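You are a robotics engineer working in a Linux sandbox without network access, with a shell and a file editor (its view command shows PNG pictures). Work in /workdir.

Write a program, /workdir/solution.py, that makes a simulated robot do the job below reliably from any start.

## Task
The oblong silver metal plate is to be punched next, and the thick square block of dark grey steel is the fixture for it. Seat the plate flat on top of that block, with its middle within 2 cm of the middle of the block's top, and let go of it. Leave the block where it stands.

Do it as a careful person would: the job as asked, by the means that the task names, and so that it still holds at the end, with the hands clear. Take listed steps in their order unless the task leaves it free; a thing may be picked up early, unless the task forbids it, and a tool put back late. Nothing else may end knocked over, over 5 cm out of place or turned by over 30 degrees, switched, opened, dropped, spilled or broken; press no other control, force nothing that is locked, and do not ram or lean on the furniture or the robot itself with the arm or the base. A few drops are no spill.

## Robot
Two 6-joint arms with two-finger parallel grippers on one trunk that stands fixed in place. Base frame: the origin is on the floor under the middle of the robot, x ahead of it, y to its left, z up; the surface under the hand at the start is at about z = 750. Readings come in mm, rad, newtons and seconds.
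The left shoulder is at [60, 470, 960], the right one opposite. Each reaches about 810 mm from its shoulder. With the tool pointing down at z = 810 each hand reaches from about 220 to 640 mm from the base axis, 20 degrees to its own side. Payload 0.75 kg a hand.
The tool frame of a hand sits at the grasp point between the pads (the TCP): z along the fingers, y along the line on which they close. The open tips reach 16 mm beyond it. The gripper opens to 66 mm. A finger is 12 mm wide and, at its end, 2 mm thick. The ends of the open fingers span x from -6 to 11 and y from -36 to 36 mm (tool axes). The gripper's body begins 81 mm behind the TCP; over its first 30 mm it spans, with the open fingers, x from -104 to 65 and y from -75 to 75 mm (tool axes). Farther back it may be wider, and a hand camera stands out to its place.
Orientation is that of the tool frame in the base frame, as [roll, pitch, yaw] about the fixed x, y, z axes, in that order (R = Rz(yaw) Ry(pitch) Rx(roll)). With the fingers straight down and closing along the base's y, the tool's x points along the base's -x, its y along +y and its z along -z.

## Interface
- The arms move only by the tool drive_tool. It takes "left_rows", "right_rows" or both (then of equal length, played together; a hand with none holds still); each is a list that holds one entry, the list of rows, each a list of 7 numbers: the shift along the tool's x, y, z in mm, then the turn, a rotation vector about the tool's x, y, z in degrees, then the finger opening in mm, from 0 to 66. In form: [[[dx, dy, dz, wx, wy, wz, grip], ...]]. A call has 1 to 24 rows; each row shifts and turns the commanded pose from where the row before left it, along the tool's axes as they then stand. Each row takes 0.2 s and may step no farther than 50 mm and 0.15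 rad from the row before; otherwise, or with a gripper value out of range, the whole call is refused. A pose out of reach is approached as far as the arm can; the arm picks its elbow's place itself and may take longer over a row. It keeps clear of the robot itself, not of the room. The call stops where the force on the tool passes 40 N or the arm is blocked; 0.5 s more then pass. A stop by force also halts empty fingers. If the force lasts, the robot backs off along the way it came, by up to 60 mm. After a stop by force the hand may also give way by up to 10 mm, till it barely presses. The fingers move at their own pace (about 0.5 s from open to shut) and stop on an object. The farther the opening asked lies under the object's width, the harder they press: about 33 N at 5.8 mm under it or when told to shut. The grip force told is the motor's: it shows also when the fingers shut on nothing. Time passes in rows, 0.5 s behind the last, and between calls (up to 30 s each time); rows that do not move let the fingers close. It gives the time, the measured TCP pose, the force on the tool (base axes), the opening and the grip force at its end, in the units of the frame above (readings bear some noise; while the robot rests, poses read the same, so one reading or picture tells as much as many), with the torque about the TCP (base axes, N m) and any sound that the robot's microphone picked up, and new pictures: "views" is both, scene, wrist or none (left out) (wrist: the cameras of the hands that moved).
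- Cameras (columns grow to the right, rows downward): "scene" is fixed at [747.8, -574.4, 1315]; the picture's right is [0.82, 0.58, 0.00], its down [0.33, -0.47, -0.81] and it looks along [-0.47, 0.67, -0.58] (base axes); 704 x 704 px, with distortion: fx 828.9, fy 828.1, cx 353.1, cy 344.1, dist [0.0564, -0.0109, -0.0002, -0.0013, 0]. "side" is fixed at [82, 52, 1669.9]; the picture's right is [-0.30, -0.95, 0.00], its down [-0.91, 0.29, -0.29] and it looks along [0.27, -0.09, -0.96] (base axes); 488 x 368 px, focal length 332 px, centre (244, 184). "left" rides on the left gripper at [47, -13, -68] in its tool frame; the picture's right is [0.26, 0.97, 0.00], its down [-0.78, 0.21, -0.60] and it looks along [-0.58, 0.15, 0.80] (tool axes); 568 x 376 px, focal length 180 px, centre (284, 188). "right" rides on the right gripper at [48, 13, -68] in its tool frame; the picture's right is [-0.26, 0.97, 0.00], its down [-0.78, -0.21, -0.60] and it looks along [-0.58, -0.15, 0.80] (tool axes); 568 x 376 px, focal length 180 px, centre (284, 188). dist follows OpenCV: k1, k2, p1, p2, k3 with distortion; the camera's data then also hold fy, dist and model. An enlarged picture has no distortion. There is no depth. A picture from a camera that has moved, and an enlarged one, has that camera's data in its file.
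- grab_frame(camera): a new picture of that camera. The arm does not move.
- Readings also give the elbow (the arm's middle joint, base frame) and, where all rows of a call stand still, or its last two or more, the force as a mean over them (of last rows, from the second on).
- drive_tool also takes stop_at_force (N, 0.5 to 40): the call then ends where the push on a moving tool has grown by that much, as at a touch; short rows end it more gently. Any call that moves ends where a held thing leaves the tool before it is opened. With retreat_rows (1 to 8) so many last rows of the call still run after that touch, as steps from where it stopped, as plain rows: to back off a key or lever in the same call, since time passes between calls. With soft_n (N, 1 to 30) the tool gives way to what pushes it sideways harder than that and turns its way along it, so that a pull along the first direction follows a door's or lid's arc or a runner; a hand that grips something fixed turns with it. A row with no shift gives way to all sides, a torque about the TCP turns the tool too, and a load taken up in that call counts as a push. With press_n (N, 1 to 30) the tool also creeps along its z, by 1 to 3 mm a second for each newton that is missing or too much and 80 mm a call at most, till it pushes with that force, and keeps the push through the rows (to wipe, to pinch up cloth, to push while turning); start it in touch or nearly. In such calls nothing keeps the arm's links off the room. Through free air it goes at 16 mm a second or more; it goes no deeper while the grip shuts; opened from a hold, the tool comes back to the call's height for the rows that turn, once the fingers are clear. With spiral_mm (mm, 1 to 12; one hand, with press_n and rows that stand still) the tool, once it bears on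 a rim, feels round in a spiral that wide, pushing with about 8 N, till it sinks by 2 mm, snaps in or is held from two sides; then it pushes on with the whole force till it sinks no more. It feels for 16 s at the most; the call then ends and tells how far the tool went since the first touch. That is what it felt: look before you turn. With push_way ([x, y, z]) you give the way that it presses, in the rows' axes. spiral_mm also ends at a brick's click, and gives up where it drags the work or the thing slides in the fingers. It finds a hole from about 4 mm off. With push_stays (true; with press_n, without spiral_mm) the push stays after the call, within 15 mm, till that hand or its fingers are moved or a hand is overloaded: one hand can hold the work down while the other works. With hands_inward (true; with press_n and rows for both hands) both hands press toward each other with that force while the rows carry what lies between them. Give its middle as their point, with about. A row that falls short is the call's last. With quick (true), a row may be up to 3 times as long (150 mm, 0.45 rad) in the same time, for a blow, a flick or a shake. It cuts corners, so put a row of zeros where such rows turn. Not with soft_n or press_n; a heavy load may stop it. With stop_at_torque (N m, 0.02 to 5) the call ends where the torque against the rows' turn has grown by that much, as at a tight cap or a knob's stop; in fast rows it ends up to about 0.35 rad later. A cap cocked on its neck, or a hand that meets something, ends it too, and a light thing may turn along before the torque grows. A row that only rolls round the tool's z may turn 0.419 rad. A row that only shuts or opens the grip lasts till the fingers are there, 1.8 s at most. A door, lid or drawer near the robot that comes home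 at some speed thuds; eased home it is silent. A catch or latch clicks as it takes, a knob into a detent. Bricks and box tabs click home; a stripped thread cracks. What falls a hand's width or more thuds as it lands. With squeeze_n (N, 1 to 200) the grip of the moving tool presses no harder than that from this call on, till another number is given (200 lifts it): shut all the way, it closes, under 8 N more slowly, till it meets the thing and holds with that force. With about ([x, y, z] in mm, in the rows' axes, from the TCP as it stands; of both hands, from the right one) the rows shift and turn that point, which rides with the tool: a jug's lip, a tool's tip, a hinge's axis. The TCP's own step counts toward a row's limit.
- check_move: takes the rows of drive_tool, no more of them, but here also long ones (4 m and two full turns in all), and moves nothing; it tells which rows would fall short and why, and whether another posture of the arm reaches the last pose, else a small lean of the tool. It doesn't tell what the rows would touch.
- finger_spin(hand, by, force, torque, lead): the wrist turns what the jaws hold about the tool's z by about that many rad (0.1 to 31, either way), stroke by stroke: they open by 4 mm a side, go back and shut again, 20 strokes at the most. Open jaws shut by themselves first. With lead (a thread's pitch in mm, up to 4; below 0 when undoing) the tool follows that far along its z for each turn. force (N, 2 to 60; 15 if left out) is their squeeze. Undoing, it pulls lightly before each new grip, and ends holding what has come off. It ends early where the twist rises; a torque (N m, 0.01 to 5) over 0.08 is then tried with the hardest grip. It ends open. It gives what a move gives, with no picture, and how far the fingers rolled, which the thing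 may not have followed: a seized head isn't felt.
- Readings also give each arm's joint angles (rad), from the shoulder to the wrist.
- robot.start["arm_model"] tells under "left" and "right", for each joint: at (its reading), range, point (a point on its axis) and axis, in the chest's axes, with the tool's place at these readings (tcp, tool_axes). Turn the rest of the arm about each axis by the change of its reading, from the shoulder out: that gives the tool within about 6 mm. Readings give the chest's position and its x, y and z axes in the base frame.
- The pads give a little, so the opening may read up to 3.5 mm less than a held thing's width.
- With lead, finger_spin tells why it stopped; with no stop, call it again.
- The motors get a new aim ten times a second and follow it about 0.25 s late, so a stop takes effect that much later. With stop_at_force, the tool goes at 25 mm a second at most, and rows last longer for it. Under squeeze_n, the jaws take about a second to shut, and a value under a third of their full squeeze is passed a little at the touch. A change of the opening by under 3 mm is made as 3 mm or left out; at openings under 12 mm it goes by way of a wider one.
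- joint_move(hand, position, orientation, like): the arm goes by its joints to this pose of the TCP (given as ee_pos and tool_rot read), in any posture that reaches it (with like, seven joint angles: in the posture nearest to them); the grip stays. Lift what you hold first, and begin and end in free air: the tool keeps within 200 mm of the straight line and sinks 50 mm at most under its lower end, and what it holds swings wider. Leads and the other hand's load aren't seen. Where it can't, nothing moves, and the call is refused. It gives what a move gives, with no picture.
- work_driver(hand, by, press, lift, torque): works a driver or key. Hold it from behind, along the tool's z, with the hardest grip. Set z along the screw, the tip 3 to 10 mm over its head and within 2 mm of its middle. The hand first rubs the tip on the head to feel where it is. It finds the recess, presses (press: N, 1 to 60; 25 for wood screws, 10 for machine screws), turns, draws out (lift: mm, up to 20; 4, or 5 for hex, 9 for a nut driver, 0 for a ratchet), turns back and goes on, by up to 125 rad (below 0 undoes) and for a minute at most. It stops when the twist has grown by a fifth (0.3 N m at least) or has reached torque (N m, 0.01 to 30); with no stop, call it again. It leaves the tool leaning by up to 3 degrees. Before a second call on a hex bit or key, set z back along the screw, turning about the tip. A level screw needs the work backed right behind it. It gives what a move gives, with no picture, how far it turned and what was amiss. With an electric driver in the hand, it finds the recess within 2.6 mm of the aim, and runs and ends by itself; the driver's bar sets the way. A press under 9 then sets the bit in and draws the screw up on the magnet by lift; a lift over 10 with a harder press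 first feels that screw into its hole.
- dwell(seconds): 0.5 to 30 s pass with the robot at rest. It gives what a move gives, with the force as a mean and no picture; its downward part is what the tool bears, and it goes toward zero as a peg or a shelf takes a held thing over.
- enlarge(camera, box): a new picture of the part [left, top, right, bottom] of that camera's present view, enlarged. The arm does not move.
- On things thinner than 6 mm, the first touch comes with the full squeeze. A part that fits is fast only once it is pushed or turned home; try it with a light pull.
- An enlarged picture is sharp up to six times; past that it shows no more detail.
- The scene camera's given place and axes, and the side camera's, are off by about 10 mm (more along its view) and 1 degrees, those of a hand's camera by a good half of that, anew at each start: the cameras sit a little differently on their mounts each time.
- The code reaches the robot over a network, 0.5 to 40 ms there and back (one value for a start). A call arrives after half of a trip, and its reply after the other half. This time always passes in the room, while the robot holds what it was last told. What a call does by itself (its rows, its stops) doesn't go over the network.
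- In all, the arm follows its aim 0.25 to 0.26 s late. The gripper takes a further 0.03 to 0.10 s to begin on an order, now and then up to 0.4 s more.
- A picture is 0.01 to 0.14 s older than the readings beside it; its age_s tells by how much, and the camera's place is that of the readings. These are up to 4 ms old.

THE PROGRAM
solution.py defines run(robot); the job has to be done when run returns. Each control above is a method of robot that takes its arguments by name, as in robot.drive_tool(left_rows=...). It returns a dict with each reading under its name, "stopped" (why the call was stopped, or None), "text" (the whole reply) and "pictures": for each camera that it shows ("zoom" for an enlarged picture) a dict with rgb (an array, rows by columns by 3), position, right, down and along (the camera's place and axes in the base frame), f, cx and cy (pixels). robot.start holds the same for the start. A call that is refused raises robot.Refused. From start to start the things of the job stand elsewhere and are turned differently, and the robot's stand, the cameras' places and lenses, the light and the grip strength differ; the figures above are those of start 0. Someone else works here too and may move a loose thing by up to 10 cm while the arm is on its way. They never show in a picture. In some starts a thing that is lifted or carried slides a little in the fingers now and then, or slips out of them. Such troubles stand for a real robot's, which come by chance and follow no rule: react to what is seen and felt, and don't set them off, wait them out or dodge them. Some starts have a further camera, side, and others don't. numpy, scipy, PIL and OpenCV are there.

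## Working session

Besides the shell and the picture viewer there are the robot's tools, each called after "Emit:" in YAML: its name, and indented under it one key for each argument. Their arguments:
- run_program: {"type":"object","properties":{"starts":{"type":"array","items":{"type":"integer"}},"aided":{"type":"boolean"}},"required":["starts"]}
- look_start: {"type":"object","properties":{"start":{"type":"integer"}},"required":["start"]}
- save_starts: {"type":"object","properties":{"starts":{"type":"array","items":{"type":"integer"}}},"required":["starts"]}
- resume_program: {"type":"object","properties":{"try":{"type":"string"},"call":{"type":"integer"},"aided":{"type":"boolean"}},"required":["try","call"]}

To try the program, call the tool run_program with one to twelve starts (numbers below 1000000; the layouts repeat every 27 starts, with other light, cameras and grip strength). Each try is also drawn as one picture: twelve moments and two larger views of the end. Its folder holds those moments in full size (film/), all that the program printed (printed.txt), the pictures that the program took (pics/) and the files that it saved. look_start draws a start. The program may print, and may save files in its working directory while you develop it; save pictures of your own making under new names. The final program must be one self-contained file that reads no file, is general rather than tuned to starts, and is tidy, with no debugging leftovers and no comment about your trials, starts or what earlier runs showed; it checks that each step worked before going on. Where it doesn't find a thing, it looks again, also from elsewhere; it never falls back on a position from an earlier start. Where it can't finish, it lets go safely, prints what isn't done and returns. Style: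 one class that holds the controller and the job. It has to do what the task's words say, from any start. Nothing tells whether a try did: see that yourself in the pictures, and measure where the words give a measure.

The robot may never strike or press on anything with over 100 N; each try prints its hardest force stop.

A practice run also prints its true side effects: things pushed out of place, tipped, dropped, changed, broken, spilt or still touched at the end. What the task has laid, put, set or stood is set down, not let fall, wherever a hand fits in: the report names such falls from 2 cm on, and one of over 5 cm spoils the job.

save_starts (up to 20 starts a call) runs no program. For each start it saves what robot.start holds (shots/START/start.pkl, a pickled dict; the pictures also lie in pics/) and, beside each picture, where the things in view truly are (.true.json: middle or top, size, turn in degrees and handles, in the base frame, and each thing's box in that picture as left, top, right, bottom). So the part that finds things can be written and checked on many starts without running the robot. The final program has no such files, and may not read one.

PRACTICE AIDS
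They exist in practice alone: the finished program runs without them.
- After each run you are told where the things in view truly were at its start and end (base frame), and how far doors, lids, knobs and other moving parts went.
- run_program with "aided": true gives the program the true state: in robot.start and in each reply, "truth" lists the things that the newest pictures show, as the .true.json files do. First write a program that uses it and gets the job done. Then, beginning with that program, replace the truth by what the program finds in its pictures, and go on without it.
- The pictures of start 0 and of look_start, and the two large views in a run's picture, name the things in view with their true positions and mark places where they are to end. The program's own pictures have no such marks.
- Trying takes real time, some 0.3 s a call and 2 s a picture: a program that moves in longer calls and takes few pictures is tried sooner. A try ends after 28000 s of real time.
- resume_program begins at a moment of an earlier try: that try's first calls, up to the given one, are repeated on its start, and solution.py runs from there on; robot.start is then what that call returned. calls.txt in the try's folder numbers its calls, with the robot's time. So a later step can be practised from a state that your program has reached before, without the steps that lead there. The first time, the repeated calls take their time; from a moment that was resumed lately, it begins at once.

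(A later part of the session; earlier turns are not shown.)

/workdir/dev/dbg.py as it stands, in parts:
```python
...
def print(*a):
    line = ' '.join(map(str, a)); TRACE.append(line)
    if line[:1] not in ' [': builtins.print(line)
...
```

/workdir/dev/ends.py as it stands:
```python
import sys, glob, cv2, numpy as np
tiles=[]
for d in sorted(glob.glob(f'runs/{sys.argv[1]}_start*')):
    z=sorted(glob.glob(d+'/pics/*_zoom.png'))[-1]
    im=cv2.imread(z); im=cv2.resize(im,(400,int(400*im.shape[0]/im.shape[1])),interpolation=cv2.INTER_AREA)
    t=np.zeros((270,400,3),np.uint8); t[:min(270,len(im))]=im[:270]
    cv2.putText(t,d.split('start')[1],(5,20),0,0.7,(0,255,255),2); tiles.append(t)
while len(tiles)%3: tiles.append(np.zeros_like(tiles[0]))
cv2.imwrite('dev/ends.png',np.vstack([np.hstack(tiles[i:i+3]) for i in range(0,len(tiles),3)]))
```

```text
truly, at the start (base frame, mm): oblong blank backup plate middle [583.0, -148.0, 753.0], turned 143.0 degrees; punching block seat top [312.0, 35.0, 767.0], turned -179.0 degrees; touchscreen wallet side button middle [481.0, -207.0, 757.0], slid to -0.0 (shut 0.0, open 0.0); red display wedge middle [444.0, -85.0, 759.0], turned 180.0 degrees; black touchscreen wallet middle [516.0, -237.0, 756.0], turned -169.0 degrees; orange opening pick middle [527.0, -204.0, 751.0], turned 176.0 degrees; steel punching block middle [312.0, 35.0, 760.0], turned 91.0 degrees; clear usb dongle middle [558.0, -177.0, 755.0], turned 68.0 degrees; round power plug middle [509.0, -335.0, 755.0], turned 90.0 degrees; handwritten note card middle [595.0, -229.0, 751.0], turned -176.0 degrees; laminated guide board middle [507.0, 230.0, 752.0], turned 180.0 degrees; cased miner page button middle [623.0, -45.0, 778.0], slid to -0.0 (shut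 0.0, open 1.0); signer select button middle [659.0, -139.0, 769.0], slid to -0.0 (shut 0.0, open 0.0); wallet on key middle [669.0, -229.0, 766.0], slid to -0.0 (shut 0.0, open 1.0); wallet ok key middle [670.0, -239.0, 766.0], slid to -0.0 (shut 0.0, open 1.0); wallet down key middle [670.0, -250.0, 766.0], slid to -0.0 (shut 0.0, open 1.0)
truly, at the end (base frame, mm): oblong blank backup plate middle [312.0, 35.0, 770.0], turned -179.0 degrees; punching block seat top [312.0, 35.0, 767.0], turned -179.0 degrees; white charging plug middle [511.0, -535.0, 754.0], turned 90.0 degrees; automatic centre punch middle [533.0, 495.0, 758.0], turned 180.0 degrees; chip card reader middle [500.0, -616.0, 771.0], turned 180.0 degrees; round power plug middle [509.0, -335.0, 755.0], turned 90.0 degrees; microfibre cloth middle [316.0, 669.0, 753.0], its own corners [[145.0, 833.0, 753.0], [154.0, 509.0, 754.0], [477.0, 512.0, 754.0], [468.0, 835.0, 755.0]], 100% lying open; spare washer middle [609.0, 534.0, 754.0], turned -95.0 degrees; white charging lead middle [622.0, -490.0, 753.0]; spare washer middle [609.0, 566.0, 754.0], turned -146.0 degrees; round power lead middle [622.0, -381.0, 753.0]; rubber stamp middle [460.0, -730.0, 790.0], turned -90.0 degrees; grey plate tray middle [640.0, 435.0, 757.0], turned 180.0 degrees; black touchscreen wallet middle [516.0, -237.0, 756.0], turned -169.0 degrees; yellow washer tray middle [640.0, 550.0, 757.0], turned 180.0 degrees; touchscreen wallet side button middle [481.0, -207.0, 757.0], slid to -0.0 (shut 0.0, open 0.0)
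truly, parts that move: touchscreen wallet side button slides from 0 (shut) to 0 (open) mm: -0 at the start, -0 to -0 on the way, -0 at the end; cased miner page button slides from 0 (shut) to 1 (open) mm: -0 at the start, -0 to -0 on the way, -0 at the end; signer select button slides from 0 (shut) to 0 (open) mm: -0 at the start, -0 to -0 on the way, -0 at the end; wallet on key slides from 0 (shut) to 1 (open) mm: -0 at the start, -0 to -0 on the way, -0 at the end; wallet ok key slides from 0 (shut) to 1 (open) mm: -0 at the start, -0 to -0 on the way, -0 at the end; wallet down key slides from 0 (shut) to 1 (open) mm: -0 at the start, -0 to -0 on the way, -0 at the end; wallet f key slides from 0 (shut) to 1 (open) mm: -0 at the start, -0 to -0 on the way, -0 at the end; wallet delete key slides from 0 (shut) to 1 (open) mm: -0 at the start, -0 to -0 on the way, -0 at the end
The plate is seated in the block.

start 152: the program ran to its end; ended at 95 s after 96 calls; force stops 0; side effects: none; picture: runs/059_start152/film.png
truly, at the start (base frame, mm): oblong blank backup plate middle [482.0, 343.0, 753.0], turned -172.0 degrees; punching block seat top [252.0, 151.0, 767.0], turned 34.0 degrees; steel punching block middle [252.0, 151.0, 760.0], turned -56.0 degrees; cased miner fan middle [436.0, 499.0, 784.0], turned to 0.0 degrees (shut 0.0, open 360.0); cased miner middle [426.0, 479.0, 772.0], turned -120.0 degrees; red display wedge middle [338.0, 289.0, 759.0], turned -135.0 degrees; laminated guide board middle [161.0, 557.0, 752.0], turned -135.0 degrees; black computer lid middle [380.0, 635.0, 774.0], turned -135.0 degrees; grey node computer middle [244.0, 657.0, 772.0], turned -137.0 degrees; black mini computer middle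 [380.0, 635.0, 762.0], turned -135.0 degrees; bare miner board fan middle [473.0, 597.0, 779.0], turned to 0.0 degrees (shut 0.0, open 360.0); bare miner board middle [459.0, 582.0, 769.0], turned -122.0 degrees; black touchscreen wallet middle [497.0, 233.0, 756.0], turned -124.0 degrees; clear usb dongle middle [484.0, 305.0, 755.0], turned 114.0 degrees; blue signer board middle [545.0, 420.0, 759.0], turned -136.0 degrees; orange opening pick middle [481.0, 264.0, 751.0], turned -139.0 degrees
truly, at the end (base frame, mm): oblong blank backup plate middle [252.0, 151.0, 770.0], turned 124.0 degrees; punching block seat top [252.0, 150.0, 767.0], turned 34.0 degrees; cased miner fan middle [436.0, 499.0, 784.0], turned to 0.0 degrees (shut 0.0, open 360.0); cased miner middle [426.0, 479.0, 772.0], turned -120.0 degrees; bare miner board fan middle [473.0, 597.0, 779.0], turned to 0.0 degrees (shut 0.0, open 360.0); bare miner board middle [459.0, 582.0, 769.0], turned -122.0 degrees; black computer lid middle [380.0, 635.0, 774.0], turned -135.0 degrees; blue signer board middle [545.0, 420.0, 759.0], turned -136.0 degrees; black mini computer middle [380.0, 635.0, 762.0], turned -135.0 degrees; water can cap middle [656.0, 584.0, 926.0], turned -114.0 degrees; white chip card middle [540.0, 538.0, 751.0], turned -126.0 degrees; red display wedge middle [338.0, 289.0, 759.0], turned -135.0 degrees; clear usb dongle middle [484.0, 305.0, 755.0], turned 114.0 degrees; spray bottle trigger middle [706.0, -409.0, 975.0], turned to -0.0 degrees (shut 0.0, open 20.0); stamped washer middle [580.0, 472.0, 752.0], turned -115.0 degrees; plain washer middle [577.0, 382.0, 752.0], turned -135.0 degrees
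truly, parts that move: cased miner fan turns from 0 (shut) to 360 (open) degrees: 0 at the start, 0 to 0 on the way, 0 at the end; bare miner board fan turns from 0 (shut) to 360 (open) degrees: 0 at the start, 0 to 0 on the way, 0 at the end; wallet on key slides from 0 (shut) to 1 (open) mm: -0 at the start, -0 to -0 on the way, -0 at the end; wallet ok key slides from 0 (shut) to 1 (open) mm: -0 at the start, -0 to -0 on the way, -0 at the end; spray bottle trigger turns from 0 (shut) to 20 (open) degrees: -0 at the start, -0 to -0 on the way, -0 at the end; wallet down key slides from 0 (shut) to 1 (open) mm: -0 at the start, -0 to -0 on the way, -0 at the end; touchscreen wallet side button slides from 0 (shut) to 0 (open) mm: -0 at the start, -0 to -0 on the way, -0 at the end; signer select button slides from 0 (shut) to 0 (open) mm: -0 at the start, -0 to -0 on the way, -0 at the end
The plate is seated in the block.

start 153: the program ran to its end; ended at 165 s after 160 calls; force stops 0; side effects: none; picture: runs/059_start153/film.png
truly, at the start (base frame, mm): oblong blank backup plate middle [583.0, -98.0, 753.0], turned 143.0 degrees; punching block seat top [351.0, 120.0, 767.0], turned -97.0 degrees; steel punching block middle [351.0, 120.0, 760.0], turned 173.0 degrees; touchscreen wallet side button middle [481.0, -157.0, 757.0], slid to -0.0 (shut 0.0, open 0.0); laminated guide board middle [507.0, 280.0, 752.0], turned 180.0 degrees; red display wedge middle [444.0, -35.0, 759.0], turned 180.0 degrees; black touchscreen wallet middle [516.0, -187.0, 756.0], turned -169.0 degrees; orange opening pick middle [527.0, -154.0, 751.0], turned 176.0 degrees; round power plug middle [509.0, -285.0, 755.0], turned 90.0 degrees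; clear usb dongle middle [558.0, -127.0, 755.0], turned 68.0 degrees; grey node computer middle [637.0, 292.0, 772.0], turned 178.0 degrees; handwritten note card middle [595.0, -179.0, 751.0], turned -176.0 degrees; cased miner fan middle [661.0, 44.0, 784.0], turned to 0.0 degrees (shut 0.0, open 360.0); cased miner middle [640.0, 38.0, 772.0], turned -165.0 degrees; black computer lid middle [718.0, 180.0, 774.0], turned -180.0 degrees; black mini computer middle [718.0, 180.0, 762.0], turned -180.0 degrees
truly, at the end (base frame, mm): oblong blank backup plate middle [351.0, 120.0, 770.0], turned 173.0 degrees; punching block seat top [351.0, 120.0, 767.0], turned -97.0 degrees; white charging plug middle [511.0, -485.0, 754.0], turned 90.0 degrees; chip card reader middle [500.0, -566.0, 771.0], turned 180.0 degrees; rubber stamp middle [460.0, -680.0, 790.0], turned -90.0 degrees; laminated guide board middle [507.0, 280.0, 752.0], turned 180.0 degrees; round power plug middle [509.0, -285.0, 755.0], turned 90.0 degrees; grey plate tray middle [640.0, 485.0, 757.0], turned 180.0 degrees; white charging lead middle [622.0, -440.0, 753.0]; teal chip card middle [620.0, -580.0, 753.0], turned 180.0 degrees; blue card tray middle [620.0, -580.0, 756.0], turned 180.0 degrees; grey node computer middle [637.0, 292.0, 772.0], turned 178.0 degrees; round power lead middle [622.0, -331.0, 753.0]; black touchscreen wallet middle [516.0, -187.0, 756.0], turned -169.0 degrees; bench dust brush middle [735.0, 550.0, 766.0], turned -90.0 degrees; touchscreen wallet side button middle [481.0, -157.0, 757.0], slid to -0.0 (shut 0.0, open 0.0)
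truly, parts that move: touchscreen wallet side button slides from 0 (shut) to 0 (open) mm: -0 at the start, -0 to -0 on the way, -0 at the end; cased miner fan turns from 0 (shut) to 360 (open) degrees: 0 at the start, 0 to 0 on the way, 0 at the end; cased miner reset button slides from 0 (shut) to 1 (open) mm: -0 at the start, -0 to -0 on the way, -0 at the end; wallet on key slides from 0 (shut) to 1 (open) mm: -0 at the start, -0 to -0 on the way, -0 at the end; wallet ok key slides from 0 (shut) to 1 (open) mm: -0 at the start, -0 to -0 on the way, -0 at the end; wallet down key slides from 0 (shut) to 1 (open) mm: -0 at the start, -0 to -0 on the way, -0 at the end; wallet f key slides from 0 (shut) to 1 (open) mm: -0 at the start, -0 to -0 on the way, -0 at the end; wallet delete key slides from 0 (shut) to 1 (open) mm: -0 at the start, -0 to -0 on the way, -0 at the end
Setback: the arm was stopped: stopped in row 7 (right hand): the held thing left the tool; the commanded pose is now the measured one.
Setback: the arm was stopped: stopped in row 10 (left hand): the held thing left the tool; the commanded pose is now the measured one.
The plate is seated in the block.

start 154: the program ran to its end; ended at 115 s after 122 calls; force stops 0; side effects: none; picture: runs/059_start154/film.png
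truly, at the start (base frame, mm): oblong blank backup plate middle [583.0, -98.0, 753.0], turned 143.0 degrees; punching block seat top [305.0, 111.0, 767.0], turned -28.0 degrees; touchscreen wallet side button middle [481.0, -157.0, 757.0], slid to -0.0 (shut 0.0, open 0.0); black touchscreen wallet middle [516.0, -187.0, 756.0], turned -169.0 degrees; round power plug middle [509.0, -285.0, 755.0], turned 90.0 degrees; orange opening pick middle [527.0, -154.0, 751.0], turned 176.0 degrees; steel punching block middle [305.0, 111.0, 760.0], turned -118.0 degrees; clear usb dongle middle [558.0, -127.0, 755.0], turned 68.0 degrees; red display wedge middle [444.0, -35.0, 759.0], turned 180.0 degrees; handwritten note card middle [595.0, -179.0, 751.0], turned -176.0 degrees; laminated guide board middle [507.0, 280.0, 752.0], turned 180.0 degrees; round power lead middle [622.0, -331.0, 753.0]; wallet on key middle [669.0, -179.0, 766.0], slid to -0.0 (shut 0.0, open 1.0); clear keypad wallet middle [684.0, -208.0, 759.0], turned -178.0 degrees; signer select button middle [659.0, -89.0, 769.0], slid to -0.0 (shut 0.0, open 0.0); plain washer middle [678.0, -138.0, 752.0], turned 180.0 degrees
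truly, at the end (base frame, mm): oblong blank backup plate middle [305.0, 111.0, 770.0], turned 152.0 degrees; punching block seat top [305.0, 111.0, 767.0], turned -28.0 degrees; white charging plug middle [511.0, -485.0, 754.0], turned 90.0 degrees; chip card reader middle [500.0, -566.0, 771.0], turned 180.0 degrees; automatic centre punch middle [533.0, 545.0, 758.0], turned 180.0 degrees; rubber stamp middle [460.0, -680.0, 790.0], turned -90.0 degrees; round power plug middle [509.0, -285.0, 755.0], turned 90.0 degrees; white charging lead middle [622.0, -440.0, 753.0]; laminated guide board middle [507.0, 280.0, 752.0], turned 180.0 degrees; teal chip card middle [620.0, -580.0, 753.0], turned 180.0 degrees; blue card tray middle [620.0, -580.0, 756.0], turned 180.0 degrees; spare washer middle [609.0, 584.0, 754.0], turned -95.0 degrees; grey plate tray middle [640.0, 485.0, 757.0], turned 180.0 degrees; round power lead middle [622.0, -331.0, 753.0]; microfibre cloth middle [316.0, 719.0, 753.0], its own corners [[145.0, 883.0, 753.0], [154.0, 559.0, 754.0], [477.0, 562.0, 754.0], [468.0, 885.0, 755.0]], 100% lying open; spare washer middle [609.0, 616.0, 754.0], turned -146.0 degrees
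truly, parts that move: touchscreen wallet side button slides from 0 (shut) to 0 (open) mm: -0 at the start, -0 to -0 on the way, -0 at the end; wallet on key slides from 0 (shut) to 1 (open) mm: -0 at the start, -0 to -0 on the way, -0 at the end; signer select button slides from 0 (shut) to 0 (open) mm: -0 at the start, -0 to -0 on the way, -0 at the end; wallet ok key slides from 0 (shut) to 1 (open) mm: -0 at the start, -0 to -0 on the way, -0 at the end; wallet f key slides from 0 (shut) to 1 (open) mm: -0 at the start, -0 to -0 on the way, -0 at the end; wallet down key slides from 0 (shut) to 1 (open) mm: -0 at the start, -0 to -0 on the way, -0 at the end; wallet delete key slides from 0 (shut) to 1 (open) mm: -0 at the start, -0 to -0 on the way, -0 at the end; wallet up key slides from 0 (shut) to 1 (open) mm: -0 at the start, -0 to -0 on the way, -0 at the end
The plate is seated in the block.

start 155: the program ran to its end; ended at 128 s after 124 calls; force stops 0; side effects: none; picture: runs/059_start155/film.png
truly, at the start (base frame, mm): oblong blank backup plate middle [583.0, -98.0, 753.0], turned 143.0 degrees; punching block seat top [367.0, 87.0, 767.0], turned 127.0 degrees; touchscreen wallet side button middle [481.0, -157.0, 757.0], slid to -0.0 (shut 0.0, open 0.0); steel punching block middle [367.0, 87.0, 760.0], turned 37.0 degrees; black touchscreen wallet middle [516.0, -187.0, 756.0], turned -169.0 degrees; round power plug middle [510.0, -285.0, 755.0], turned 90.0 degrees; orange opening pick middle [527.0, -154.0, 751.0], turned 176.0 degrees; red display wedge middle [444.0, -35.0, 759.0], turned -180.0 degrees; clear usb dongle middle [558.0, -127.0, 755.0], turned 69.0 degrees; handwritten note card middle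 [595.0, -179.0, 751.0], turned -176.0 degrees; round power lead middle [622.0, -331.0, 753.0]; wallet down key middle [670.0, -199.0, 766.0], slid to -0.0 (shut 0.0, open 1.0); wallet ok key middle [670.0, -189.0, 766.0], slid to -0.0 (shut 0.0, open 1.0); wallet on key middle [669.0, -178.0, 766.0], slid to -0.0 (shut 0.0, open 1.0); laminated guide board middle [507.0, 280.0, 752.0], turned 180.0 degrees; wallet up key middle [681.0, -199.0, 766.0], slid to -0.0 (shut 0.0, open 1.0)
truly, at the end (base frame, mm): oblong blank backup plate middle [369.0, 89.0, 770.0], turned 127.0 degrees; punching block seat top [369.0, 90.0, 767.0], turned 127.0 degrees; white charging plug middle [511.0, -485.0, 754.0], turned 90.0 degrees; chip card reader middle [500.0, -566.0, 771.0], turned -180.0 degrees; rubber stamp middle [460.0, -680.0, 790.0], turned -90.0 degrees; laminated guide board middle [507.0, 280.0, 752.0], turned 180.0 degrees; round power plug middle [510.0, -285.0, 755.0], turned 90.0 degrees; grey plate tray middle [640.0, 485.0, 757.0], turned 180.0 degrees; white charging lead middle [622.0, -439.0, 753.0]; teal chip card middle [620.0, -580.0, 753.0], turned 180.0 degrees; blue card tray middle [620.0, -580.0, 756.0], turned -180.0 degrees; round power lead middle [622.0, -331.0, 753.0]; grey node computer middle [637.0, 293.0, 772.0], turned 178.0 degrees; black touchscreen wallet middle [516.0, -187.0, 756.0], turned -169.0 degrees; touchscreen wallet side button middle [481.0, -157.0, 757.0], slid to -0.0 (shut 0.0, open 0.0); bench dust brush middle [735.0, 550.0, 766.0], turned -90.0 degrees
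truly, parts that move: touchscreen wallet side button slides from 0 (shut) to 0 (open) mm: -0 at the start, -0 to -0 on the way, -0 at the end; wallet down key slides from 0 (shut) to 1 (open) mm: -0 at the start, -0 to -0 on the way, -0 at the end; wallet ok key slides from 0 (shut) to 1 (open) mm: -0 at the start, -0 to -0 on the way, -0 at the end; wallet on key slides from 0 (shut) to 1 (open) mm: -0 at the start, -0 to -0 on the way, -0 at the end; wallet up key slides from 0 (shut) to 1 (open) mm: -0 at the start, -0 to -0 on the way, -0 at the end; cased miner reset button slides from 0 (shut) to 1 (open) mm: -0 at the start, -0 to -0 on the way, -0 at the end; cased miner page button slides from 0 (shut) to 1 (open) mm: -0 at the start, -0 to -0 on the way, -0 at the end; cased miner fan turns from 0 (shut) to 360 (open) degrees: 0 at the start, 0 to 0 on the way, 0 at the end
The plate is seated in the block.

start 156: the program ran to its end; ended at 109 s after 117 calls; force stops 0; side effects: none; picture: runs/059_start156/film.png
truly, at the start (base frame, mm): oblong blank backup plate middle [633.0, -148.0, 753.0], turned 143.0 degrees; punching block seat top [384.0, 79.0, 767.0], turned -66.0 degrees; red display wedge middle [494.0, -85.0, 759.0], turned 180.0 degrees; black touchscreen wallet middle [566.0, -237.0, 756.0], turned -169.0 degrees; steel punching block middle [384.0, 79.0, 760.0], turned -156.0 degrees; orange opening pick middle [577.0, -204.0, 751.0], turned 176.0 degrees; clear usb dongle middle [608.0, -177.0, 755.0], turned 68.0 degrees; handwritten note card middle [645.0, -229.0, 751.0], turned -176.0 degrees; laminated guide board middle [557.0, 230.0, 752.0], turned 180.0 degrees; plain washer middle [728.0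, -188.0, 752.0], turned 180.0 degrees; blue signer board middle [732.0, -139.0, 759.0], turned 179.0 degrees; cased miner middle [690.0, -12.0, 772.0], turned -165.0 degrees; clear keypad wallet middle [734.0, -258.0, 759.0], turned -178.0 degrees; round power lead middle [672.0, -381.0, 753.0]; cased miner fan middle [711.0, -6.0, 784.0], turned to 0.0 degrees (shut 0.0, open 360.0); grey node computer middle [687.0, 242.0, 772.0], turned 178.0 degrees
truly, at the end (base frame, mm): oblong blank backup plate middle [386.0, 80.0, 770.0], turned 114.0 degrees; punching block seat top [386.0, 81.0, 767.0], turned -66.0 degrees; centre punch tip middle [523.0, 495.0, 758.0], slid to -0.0 (shut 0.0, open 12.0); white charging plug middle [561.0, -535.0, 754.0], turned 90.0 degrees; automatic centre punch middle [583.0, 495.0, 758.0], turned 180.0 degrees; chip card reader middle [550.0, -616.0, 771.0], turned 180.0 degrees; microfibre cloth middle [366.0, 669.0, 753.0], its own corners [[195.0, 833.0, 753.0], [204.0, 509.0, 754.0], [527.0, 512.0, 754.0], [518.0, 835.0, 755.0]], 100% lying open; rubber stamp middle [510.0, -730.0, 790.0], turned -90.0 degrees; white charging lead middle [672.0, -490.0, 753.0]; spare washer middle [659.0, 534.0, 754.0], turned -95.0 degrees; spare washer middle [659.0, 566.0, 754.0], turned -146.0 degrees; black touchscreen wallet middle [566.0, -237.0, 756.0], turned -169.0 degrees; round power lead middle [672.0, -381.0, 753.0]; laminated guide board middle [557.0, 230.0, 752.0], turned 180.0 degrees; grey plate tray middle [690.0, 435.0, 757.0], turned 180.0 degrees; spare washer middle [690.0, 534.0, 754.0], turned -112.0 degrees
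truly, parts that move: cased miner fan turns from 0 (shut) to 360 (open) degrees: 0 at the start, 0 to 0 on the way, 0 at the end; signer select button slides from 0 (shut) to 0 (open) mm: -0 at the start, -0 to -0 on the way, -0 at the end; centre punch tip slides from 0 (shut) to 12 (open) mm: -0 at the start, -0 to -0 on the way, -0 at the end; touchscreen wallet side button slides from 0 (shut) to 0 (open) mm: -0 at the start, -0 to -0 on the way, -0 at the end; wallet on key slides from 0 (shut) to 1 (open) mm: -0 at the start, -0 to -0 on the way, -0 at the end; wallet ok key slides from 0 (shut) to 1 (open) mm: -0 at the start, -0 to -0 on the way, -0 at the end; wallet down key slides from 0 (shut) to 1 (open) mm: -0 at the start, -0 to -0 on the way, -0 at the end; wallet f key slides from 0 (shut) to 1 (open) mm: -0 at the start, -0 to -0 on the way, -0 at the end
The plate is seated in the block.

start 157: the program ran to its end; ended at 106 s after 115 calls; force stops 0; side effects: none; picture: runs/059_start157/film.png
truly, at the start (base frame, mm): oblong blank backup plate middle [633.0, -148.0, 753.0], turned 143.0 degrees; punching block seat top [359.0, -27.0, 767.0], turned -4.0 degrees; black touchscreen wallet middle [566.0, -237.0, 756.0], turned -169.0 degrees; steel punching block middle [359.0, -27.0, 760.0], turned -94.0 degrees; round power plug middle [560.0, -335.0, 755.0], turned 90.0 degrees; orange opening pick middle [577.0, -204.0, 751.0], turned 176.0 degrees; red display wedge middle [494.0, -85.0, 759.0], turned -180.0 degrees; clear usb dongle middle [608.0, -177.0, 755.0], turned 69.0 degrees; handwritten note card middle [645.0, -229.0, 751.0], turned -176.0 degrees; round power lead middle [672.0, -381.0, 753.0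]; laminated guide board middle [557.0, 230.0, 752.0], turned 180.0 degrees; wallet down key middle [720.0, -249.0, 766.0], slid to -0.0 (shut 0.0, open 1.0); wallet ok key middle [720.0, -239.0, 766.0], slid to -0.0 (shut 0.0, open 1.0); wallet on key middle [719.0, -228.0, 766.0], slid to -0.0 (shut 0.0, open 1.0); wallet up key middle [731.0, -249.0, 766.0], slid to -0.0 (shut 0.0, open 1.0); wallet delete key middle [730.0, -239.0, 766.0], slid to -0.0 (shut 0.0, open 1.0)
truly, at the end (base frame, mm): oblong blank backup plate middle [361.0, -25.0, 770.0], turned 176.0 degrees; punching block seat top [361.0, -25.0, 767.0], turned -4.0 degrees; white charging plug middle [561.0, -535.0, 754.0], turned 90.0 degrees; automatic centre punch middle [583.0, 495.0, 758.0], turned 180.0 degrees; microfibre cloth middle [366.0, 669.0, 753.0], its own corners [[195.0, 833.0, 753.0], [204.0, 509.0, 754.0], [527.0, 512.0, 754.0], [518.0, 835.0, 755.0]], 100% lying open; chip card reader middle [550.0, -616.0, 771.0], turned -180.0 degrees; round power plug middle [560.0, -335.0, 755.0], turned 90.0 degrees; rubber stamp middle [510.0, -730.0, 790.0], turned -90.0 degrees; white charging lead middle [672.0, -489.0, 753.0]; laminated guide board middle [557.0, 230.0, 752.0], turned 180.0 degrees; black touchscreen wallet middle [566.0, -237.0, 756.0], turned -169.0 degrees; round power lead middle [672.0, -381.0, 753.0]; grey plate tray middle [690.0, 435.0, 757.0], turned 180.0 degrees; spare washer middle [690.0, 534.0, 754.0], turned -112.0 degrees; yellow washer tray middle [690.0, 550.0, 757.0], turned -180.0 degrees; teal chip card middle [670.0, -630.0, 753.0], turned 180.0 degrees
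truly, parts that move: wallet down key slides from 0 (shut) to 1 (open) mm: -0 at the start, -0 to -0 on the way, -0 at the end; wallet ok key slides from 0 (shut) to 1 (open) mm: -0 at the start, -0 to -0 on the way, -0 at the end; wallet on key slides from 0 (shut) to 1 (open) mm: -0 at the start, -0 to -0 on the way, -0 at the end; wallet up key slides from 0 (shut) to 1 (open) mm: -0 at the start, -0 to -0 on the way, -0 at the end; wallet delete key slides from 0 (shut) to 1 (open) mm: -0 at the start, -0 to -0 on the way, -0 at the end; signer select button slides from 0 (shut) to 0 (open) mm: -0 at the start, -0 to -0 on the way, -0 at the end; cased miner fan turns from 0 (shut) to 360 (open) degrees: 0 at the start, 0 to 0 on the way, 0 at the end; wallet f key slides from 0 (shut) to 1 (open) mm: -0 at the start, -0 to -0 on the way, -0 at the end
The plate is seated in the block.

start 158: the program ran to its end; ended at 95 s after 94 calls; force stops 0; side effects: none; picture: runs/059_start158/film.png
truly, at the start (base frame, mm): oblong blank backup plate middle [633.0, -148.0, 753.0], turned 143.0 degrees; punching block seat top [316.0, -6.0, 767.0], turned 84.0 degrees; steel punching block middle [316.0, -6.0, 760.0], turned -6.0 degrees; touchscreen wallet side button middle [531.0, -207.0, 757.0], slid to -0.0 (shut 0.0, open 0.0); black touchscreen wallet middle [566.0, -237.0, 756.0], turned -169.0 degrees; laminated guide board middle [557.0, 230.0, 752.0], turned 180.0 degrees; orange opening pick middle [577.0, -204.0, 751.0], turned 176.0 degrees; red display wedge middle [494.0, -85.0, 759.0], turned -180.0 degrees; round power plug middle [560.0, -335.0, 755.0], turned 90.0 degrees; clear usb dongle middle [608.0, -177.0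, 755.0], turned 69.0 degrees; handwritten note card middle [645.0, -229.0, 751.0], turned -176.0 degrees; cased miner reset button middle [656.0, -50.0, 778.0], slid to -0.0 (shut 0.0, open 1.0); cased miner page button middle [673.0, -45.0, 778.0], slid to -0.0 (shut 0.0, open 1.0); grey node computer middle [687.0, 243.0, 772.0], turned 178.0 degrees; cased miner middle [690.0, -12.0, 772.0], turned -165.0 degrees; cased miner fan middle [711.0, -5.0, 784.0], turned to 0.0 degrees (shut 0.0, open 360.0)
truly, at the end (base frame, mm): oblong blank backup plate middle [317.0, -5.0, 770.0], turned 84.0 degrees; punching block seat top [317.0, -6.0, 767.0], turned 84.0 degrees; white charging plug middle [561.0, -535.0, 754.0], turned 90.0 degrees; chip card reader middle [550.0, -616.0, 771.0], turned -180.0 degrees; automatic centre punch middle [583.0, 495.0, 758.0], turned 180.0 degrees; round power plug middle [560.0, -335.0, 755.0], turned 90.0 degrees; microfibre cloth middle [366.0, 669.0, 753.0], its own corners [[195.0, 833.0, 753.0], [204.0, 509.0, 754.0], [527.0, 512.0, 754.0], [518.0, 835.0, 755.0]], 100% lying open; rubber stamp middle [510.0, -730.0, 790.0], turned -90.0 degrees; white charging lead middle [672.0, -489.0, 753.0]; spare washer middle [659.0, 534.0, 754.0], turned -95.0 degrees; round power lead middle [672.0, -381.0, 753.0]; black touchscreen wallet middle [566.0, -237.0, 756.0], turned -169.0 degrees; spare washer middle [659.0, 566.0, 754.0], turned -146.0 degrees; touchscreen wallet side button middle [531.0, -207.0, 757.0], slid to -0.0 (shut 0.0, open 0.0); laminated guide board middle [557.0, 230.0, 752.0], turned 180.0 degrees; grey plate tray middle [690.0, 435.0, 757.0], turned 180.0 degrees
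truly, parts that move: touchscreen wallet side button slides from 0 (shut) to 0 (open) mm: -0 at the start, -0 to -0 on the way, -0 at the end; cased miner reset button slides from 0 (shut) to 1 (open) mm: -0 at the start, -0 to -0 on the way, -0 at the end; cased miner page button slides from 0 (shut) to 1 (open) mm: -0 at the start, -0 to -0 on the way, -0 at the end; cased miner fan turns from 0 (shut) to 360 (open) degrees: 0 at the start, 0 to 0 on the way, 0 at the end; wallet on key slides from 0 (shut) to 1 (open) mm: -0 at the start, -0 to -0 on the way, -0 at the end; signer select button slides from 0 (shut) to 0 (open) mm: -0 at the start, -0 to -0 on the way, -0 at the end; wallet ok key slides from 0 (shut) to 1 (open) mm: -0 at the start, -0 to -0 on the way, -0 at the end; wallet down key slides from 0 (shut) to 1 (open) mm: -0 at the start, -0 to -0 on the way, -0 at the end
The plate is seated in the block.

start 159: the program ran to its end; ended at 95 s after 100 calls; force stops 0; side effects: none; picture: runs/059_start159/film.png
truly, at the start (base frame, mm): oblong blank backup plate middle [583.0, -148.0, 753.0], turned 143.0 degrees; punching block seat top [356.0, -33.0, 767.0], turned 41.0 degrees; steel punching block middle [356.0, -33.0, 760.0], turned -49.0 degrees; red display wedge middle [444.0, -85.0, 759.0], turned 180.0 degrees; black touchscreen wallet middle [516.0, -237.0, 756.0], turned -169.0 degrees; round power plug middle [509.0, -335.0, 755.0], turned 90.0 degrees; orange opening pick middle [527.0, -204.0, 751.0], turned 176.0 degrees; laminated guide board middle [507.0, 230.0, 752.0], turned 180.0 degrees; clear usb dongle middle [558.0, -177.0, 755.0], turned 68.0 degrees; cased miner reset button middle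 [606.0, -50.0, 778.0], slid to -0.0 (shut 0.0, open 1.0); handwritten note card middle [595.0, -229.0, 751.0], turned -176.0 degrees; cased miner page button middle [623.0, -45.0, 778.0], slid to -0.0 (shut 0.0, open 1.0); cased miner middle [640.0, -12.0, 772.0], turned -165.0 degrees; cased miner fan middle [661.0, -6.0, 784.0], turned to 0.0 degrees (shut 0.0, open 360.0); round power lead middle [622.0, -381.0, 753.0]; grey node computer middle [637.0, 242.0, 772.0], turned 178.0 degrees
truly, at the end (base frame, mm): oblong blank backup plate middle [357.0, -30.0, 770.0], turned 131.0 degrees; punching block seat top [357.0, -31.0, 767.0], turned 41.0 degrees; white charging plug middle [511.0, -535.0, 754.0], turned 90.0 degrees; automatic centre punch middle [533.0, 495.0, 758.0], turned 180.0 degrees; chip card reader middle [500.0, -616.0, 771.0], turned 180.0 degrees; round power plug middle [509.0, -335.0, 755.0], turned 90.0 degrees; white charging lead middle [622.0, -490.0, 753.0]; microfibre cloth middle [316.0, 669.0, 753.0], its own corners [[145.0, 833.0, 753.0], [154.0, 509.0, 754.0], [477.0, 512.0, 754.0], [468.0, 835.0, 755.0]], 100% lying open; round power lead middle [622.0, -381.0, 753.0]; rubber stamp middle [460.0, -730.0, 790.0], turned -90.0 degrees; black touchscreen wallet middle [516.0, -237.0, 756.0], turned -169.0 degrees; grey plate tray middle [640.0, 435.0, 757.0], turned 180.0 degrees; teal chip card middle [620.0, -630.0, 753.0], turned 180.0 degrees; blue card tray middle [620.0, -630.0, 756.0], turned 180.0 degrees; laminated guide board middle [507.0, 230.0, 752.0], turned 180.0 degrees; orange opening pick middle [527.0, -204.0, 751.0], turned 176.0 degrees
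truly, parts that move: cased miner reset button slides from 0 (shut) to 1 (open) mm: -0 at the start, -0 to -0 on the way, -0 at the end; cased miner page button slides from 0 (shut) to 1 (open) mm: -0 at the start, -0 to -0 on the way, -0 at the end; cased miner fan turns from 0 (shut) to 360 (open) degrees: 0 at the start, 0 to 0 on the way, 0 at the end; signer select button slides from 0 (shut) to 0 (open) mm: -0 at the start, -0 to -0 on the way, -0 at the end; touchscreen wallet side button slides from 0 (shut) to 0 (open) mm: -0 at the start, -0 to -0 on the way, -0 at the end; wallet on key slides from 0 (shut) to 1 (open) mm: -0 at the start, -0 to -0 on the way, -0 at the end; wallet ok key slides from 0 (shut) to 1 (open) mm: -0 at the start, -0 to -0 on the way, -0 at the end; wallet f key slides from 0 (shut) to 1 (open) mm: -0 at the start, -0 to -0 on the way, -0 at the end
The plate is seated in the block.
```

```bash
cd /workdir; python3 dev/ends.py 059; md5sum solution.py dev/final_v4.py; cat > dev/t62.py <<'EOF'
import glob,os,re,cv2,numpy as np
tiles=[]
for s in (138,142,145):
    d=f'runs/058_start{s}'
    print(d); print(' | '.join(l.strip()[:38] for l in open(d+'/calls.txt') if 'grab' in l or 'enlarge' in l)[:900])
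EOF
python3 dev/t62.py; ls runs/058_start138/pics | grep png | tr '\n' ' '
```

```text
96e3633c2fe37f01f806914dcba19601  solution.py
96e3633c2fe37f01f806914dcba19601  dev/final_v4.py
runs/058_start138
1 0.0 s grab_frame | 2 1.2 s enlarge | 3 1.3 s grab_frame | 4 3.2 s enlarge | 8 16.0 s grab_frame | 9 16.2 s enlarge | 10 16.5 s enlarge | 11 16.8 s enlarge | 12 17.2 s enlarge | 13 17.2 s enlarge | 14 17.5 s enlarge | 15 17.9 s enlarge | 17 22.4 s grab_frame | 18 22.5 s enlarge | 21 26.0 s enlarge | 23 27.8 s enlarge | 25 29.2 s enlarge | 42 41.9 s enlarge | 44 47.1 s grab_frame | 64 72.7 s grab_frame | 65 72.9 s enlarge | 67 75.8 s grab_frame | 68 76.0 s enlarge | 71 79.1 s enlarge | 73 80.7 s enlarge | 75 82.1 s enlarge | 81 89.3 s grab_frame | 82 89.4 s enlarge | 84 92.3 s grab_frame | 85 92.4 s enlarge | 88 96.3 s enlarge | 90 98.1 s enlarge | 92 99.4 s enlarge | 108 111.4 s enlarge | 110 113.8 s enlarge | 112 115.4 s enlarge | 120 120.7 s enlarge | 121 120.9 s enlarge | 128 125.5 s enlarge | 133 130.2 s enlarge
runs/058_start142
1 0.1 s grab_frame | 2 1.1 s enlarge | 3 1.2 s grab_frame | 4 3.1 s enlarge | 7 12.1 s grab_frame | 8 12.2 s enlarge | 10 16.6 s grab_frame | 11 16.8 s enlarge | 14 20.1 s enlarge | 16 21.7 s enlarge | 18 23.1 s enlarge | 33 34.1 s enlarge | 40 45.5 s grab_frame | 41 45.7 s enlarge | 43 50.2 s grab_frame | 44 50.3 s enlarge | 47 54.1 s enlarge | 49 55.9 s enlarge | 51 57.3 s enlarge | 70 71.5 s enlarge | 72 76.6 s grab_frame | 108 115.0 s grab_frame | 109 115.2 s enlarge | 111 117.9 s grab_frame | 112 118.0 s enlarge | 115 121.3 s enlarge | 117 123.1 s enlarge | 120 128.2 s grab_frame | 121 128.3 s enlarge | 123 131.4 s grab_frame | 124 131.6 s enlarge | 127 135.8 s enlarge | 129 137.6 s enlarge | 131 139.0 s enlarge | 144 148.8 s enlarge | 148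 154.2 s grab_frame | 149 154.4 s enlarge | 151 157.4 s grab_frame | 152 157.5 s enlarge | 155 161.2 s enlarge | 157 163.0 s enlarge | 159 164.4 s
runs/058_start145
1 0.1 s grab_frame | 2 1.3 s enlarge | 3 1.4 s grab_frame | 4 3.3 s enlarge | 7 13.6 s grab_frame | 8 13.8 s enlarge | 10 17.5 s grab_frame | 11 17.6 s enlarge | 14 21.1 s enlarge | 16 22.9 s enlarge | 18 24.2 s enlarge | 39 39.2 s enlarge | 43 47.4 s grab_frame | 44 47.5 s enlarge | 45 47.6 s enlarge | 46 47.8 s enlarge | 48 51.8 s grab_frame | 49 51.9 s enlarge | 52 55.8 s enlarge | 54 57.5 s enlarge | 56 58.9 s enlarge | 74 72.2 s enlarge | 76 76.0 s enlarge | 78 77.7 s enlarge | 88 84.5 s enlarge | 90 85.4 s enlarge | 104 94.8 s enlarge | 109 100.4 s enlarge | 128 117.2 s enlarge
000_left.png 000_right.png 000_scene.png 000_side.png 001_scene.png 002_zoom.png 003_scene.png 004_zoom.png 010_right.png 011_zoom.png 012_zoom.png 013_zoom.png 014_zoom.png 015_zoom.png 016_zoom.png 017_zoom.png 020_right.png 021_zoom.png 024_zoom.png 027_zoom.png 029_zoom.png 048_zoom.png 051_right.png 075_left.png 076_zoom.png 079_left.png 080_zoom.png 083_zoom.png 085_zoom.png 088_zoom.png 095_left.png 096_zoom.png 098_left.png 099_zoom.png 103_zoom.png 105_zoom.png 107_zoom.png 126_zoom.png 128_zoom.png 130_zoom.png 139_zoom.png 140_zoom.png 148_zoom.png 153_zoom.png 
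```

View /workdir/dev/ends.png

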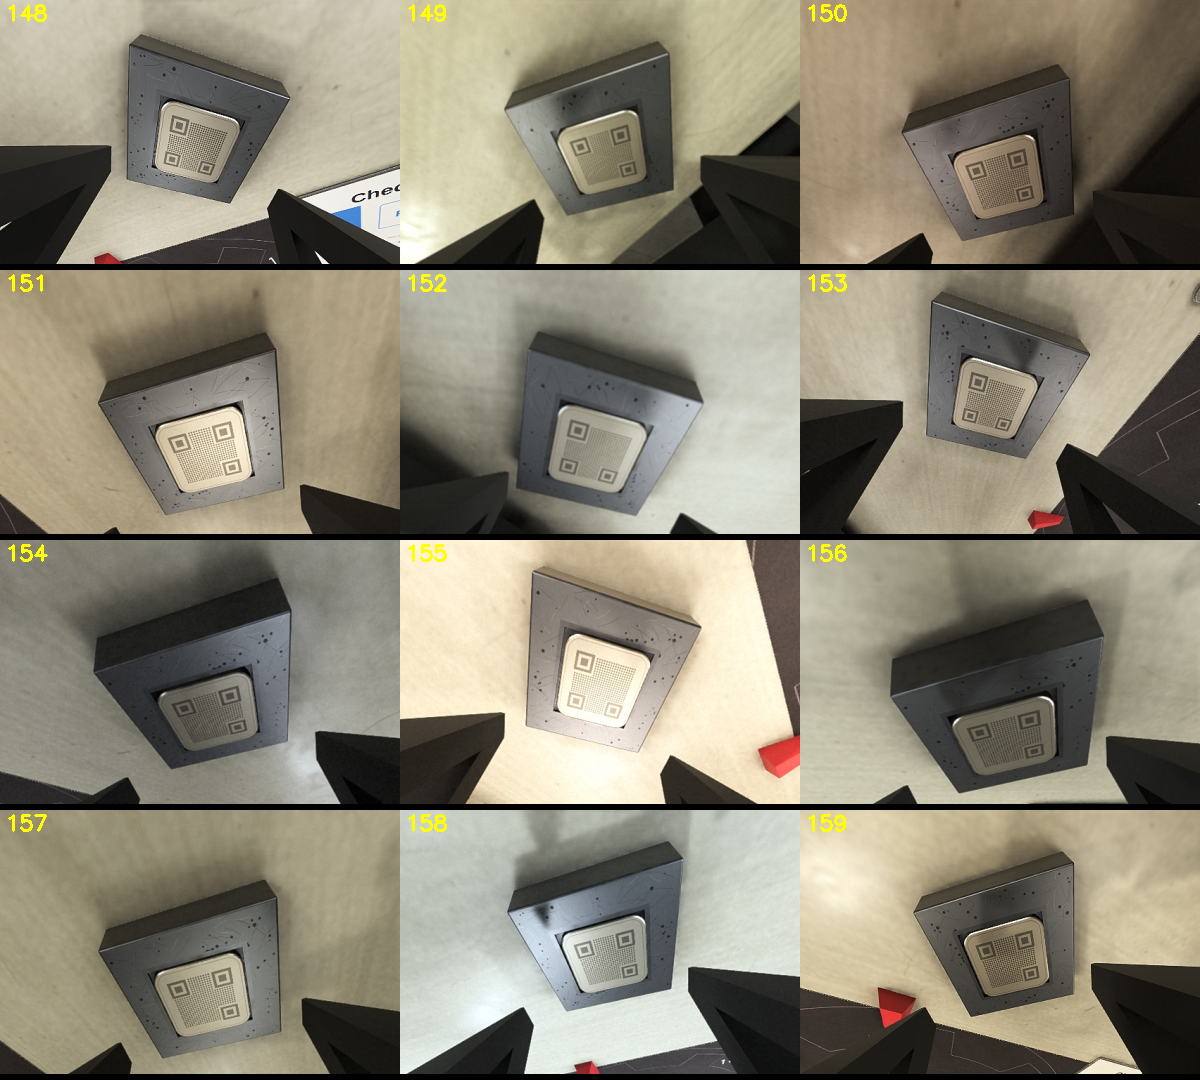

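```bash
cd /workdir; cat > dev/t63.py <<'EOF'
import glob,os,cv2,numpy as np
rows=[]
for s,idx in ((138,(-1,)),(142,()),(145,())):
    d=f'runs/058_start{s}'
    calls=[int(l.split()[0]) for l in open(d+'/calls.txt') if 'grab' in l or 'enlarge' in l]
    pics=sorted(p for p in glob.glob(d+'/pics/*.png') if not os.path.basename(p).startswith('000'))
    want={138:(71,73,75,81),142:(115,117,120,121),145:(18,39,43,46)}[s]
    row=[]
    for c in want:
        im=cv2.resize(cv2.imread(pics[calls.index(c)]),(330,220),interpolation=cv2.INTER_AREA)
        cv2.putText(im,f'{s} call {c}',(3,15),0,0.5,(0,255,255),1); row.append(im)
    rows.append(np.hstack(row))
cv2.imwrite('dev/m2.png',np.vstack(rows))
EOF
python3 dev/t63.py; sed -n 36,44p runs/058_start145/calls.txt | cut -c1-120
```

```text
36 37.4 s drive_tool
37 38.5 s drive_tool
38 39.2 s drive_tool
39 39.2 s enlarge
40 41.6 s drive_tool
41 42.9 s drive_tool
42 47.4 s drive_tool
43 47.4 s grab_frame
44 47.5 s enlarge
```

View /workdir/dev/m2.png

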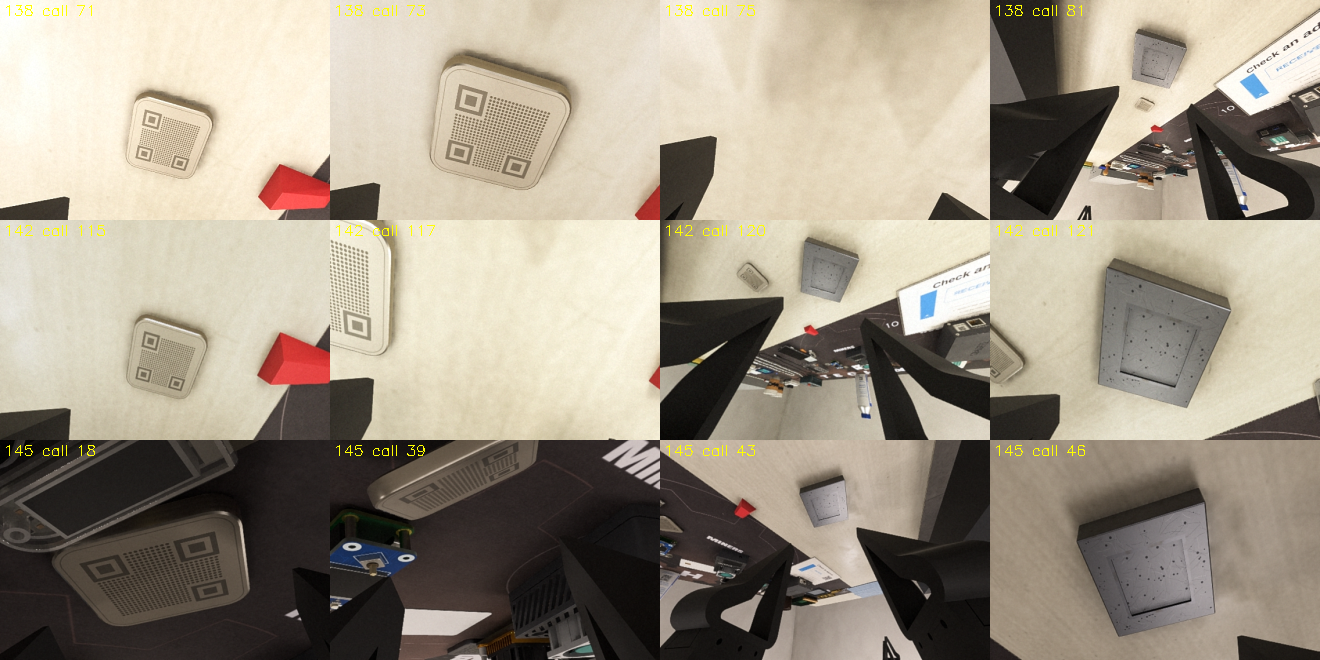

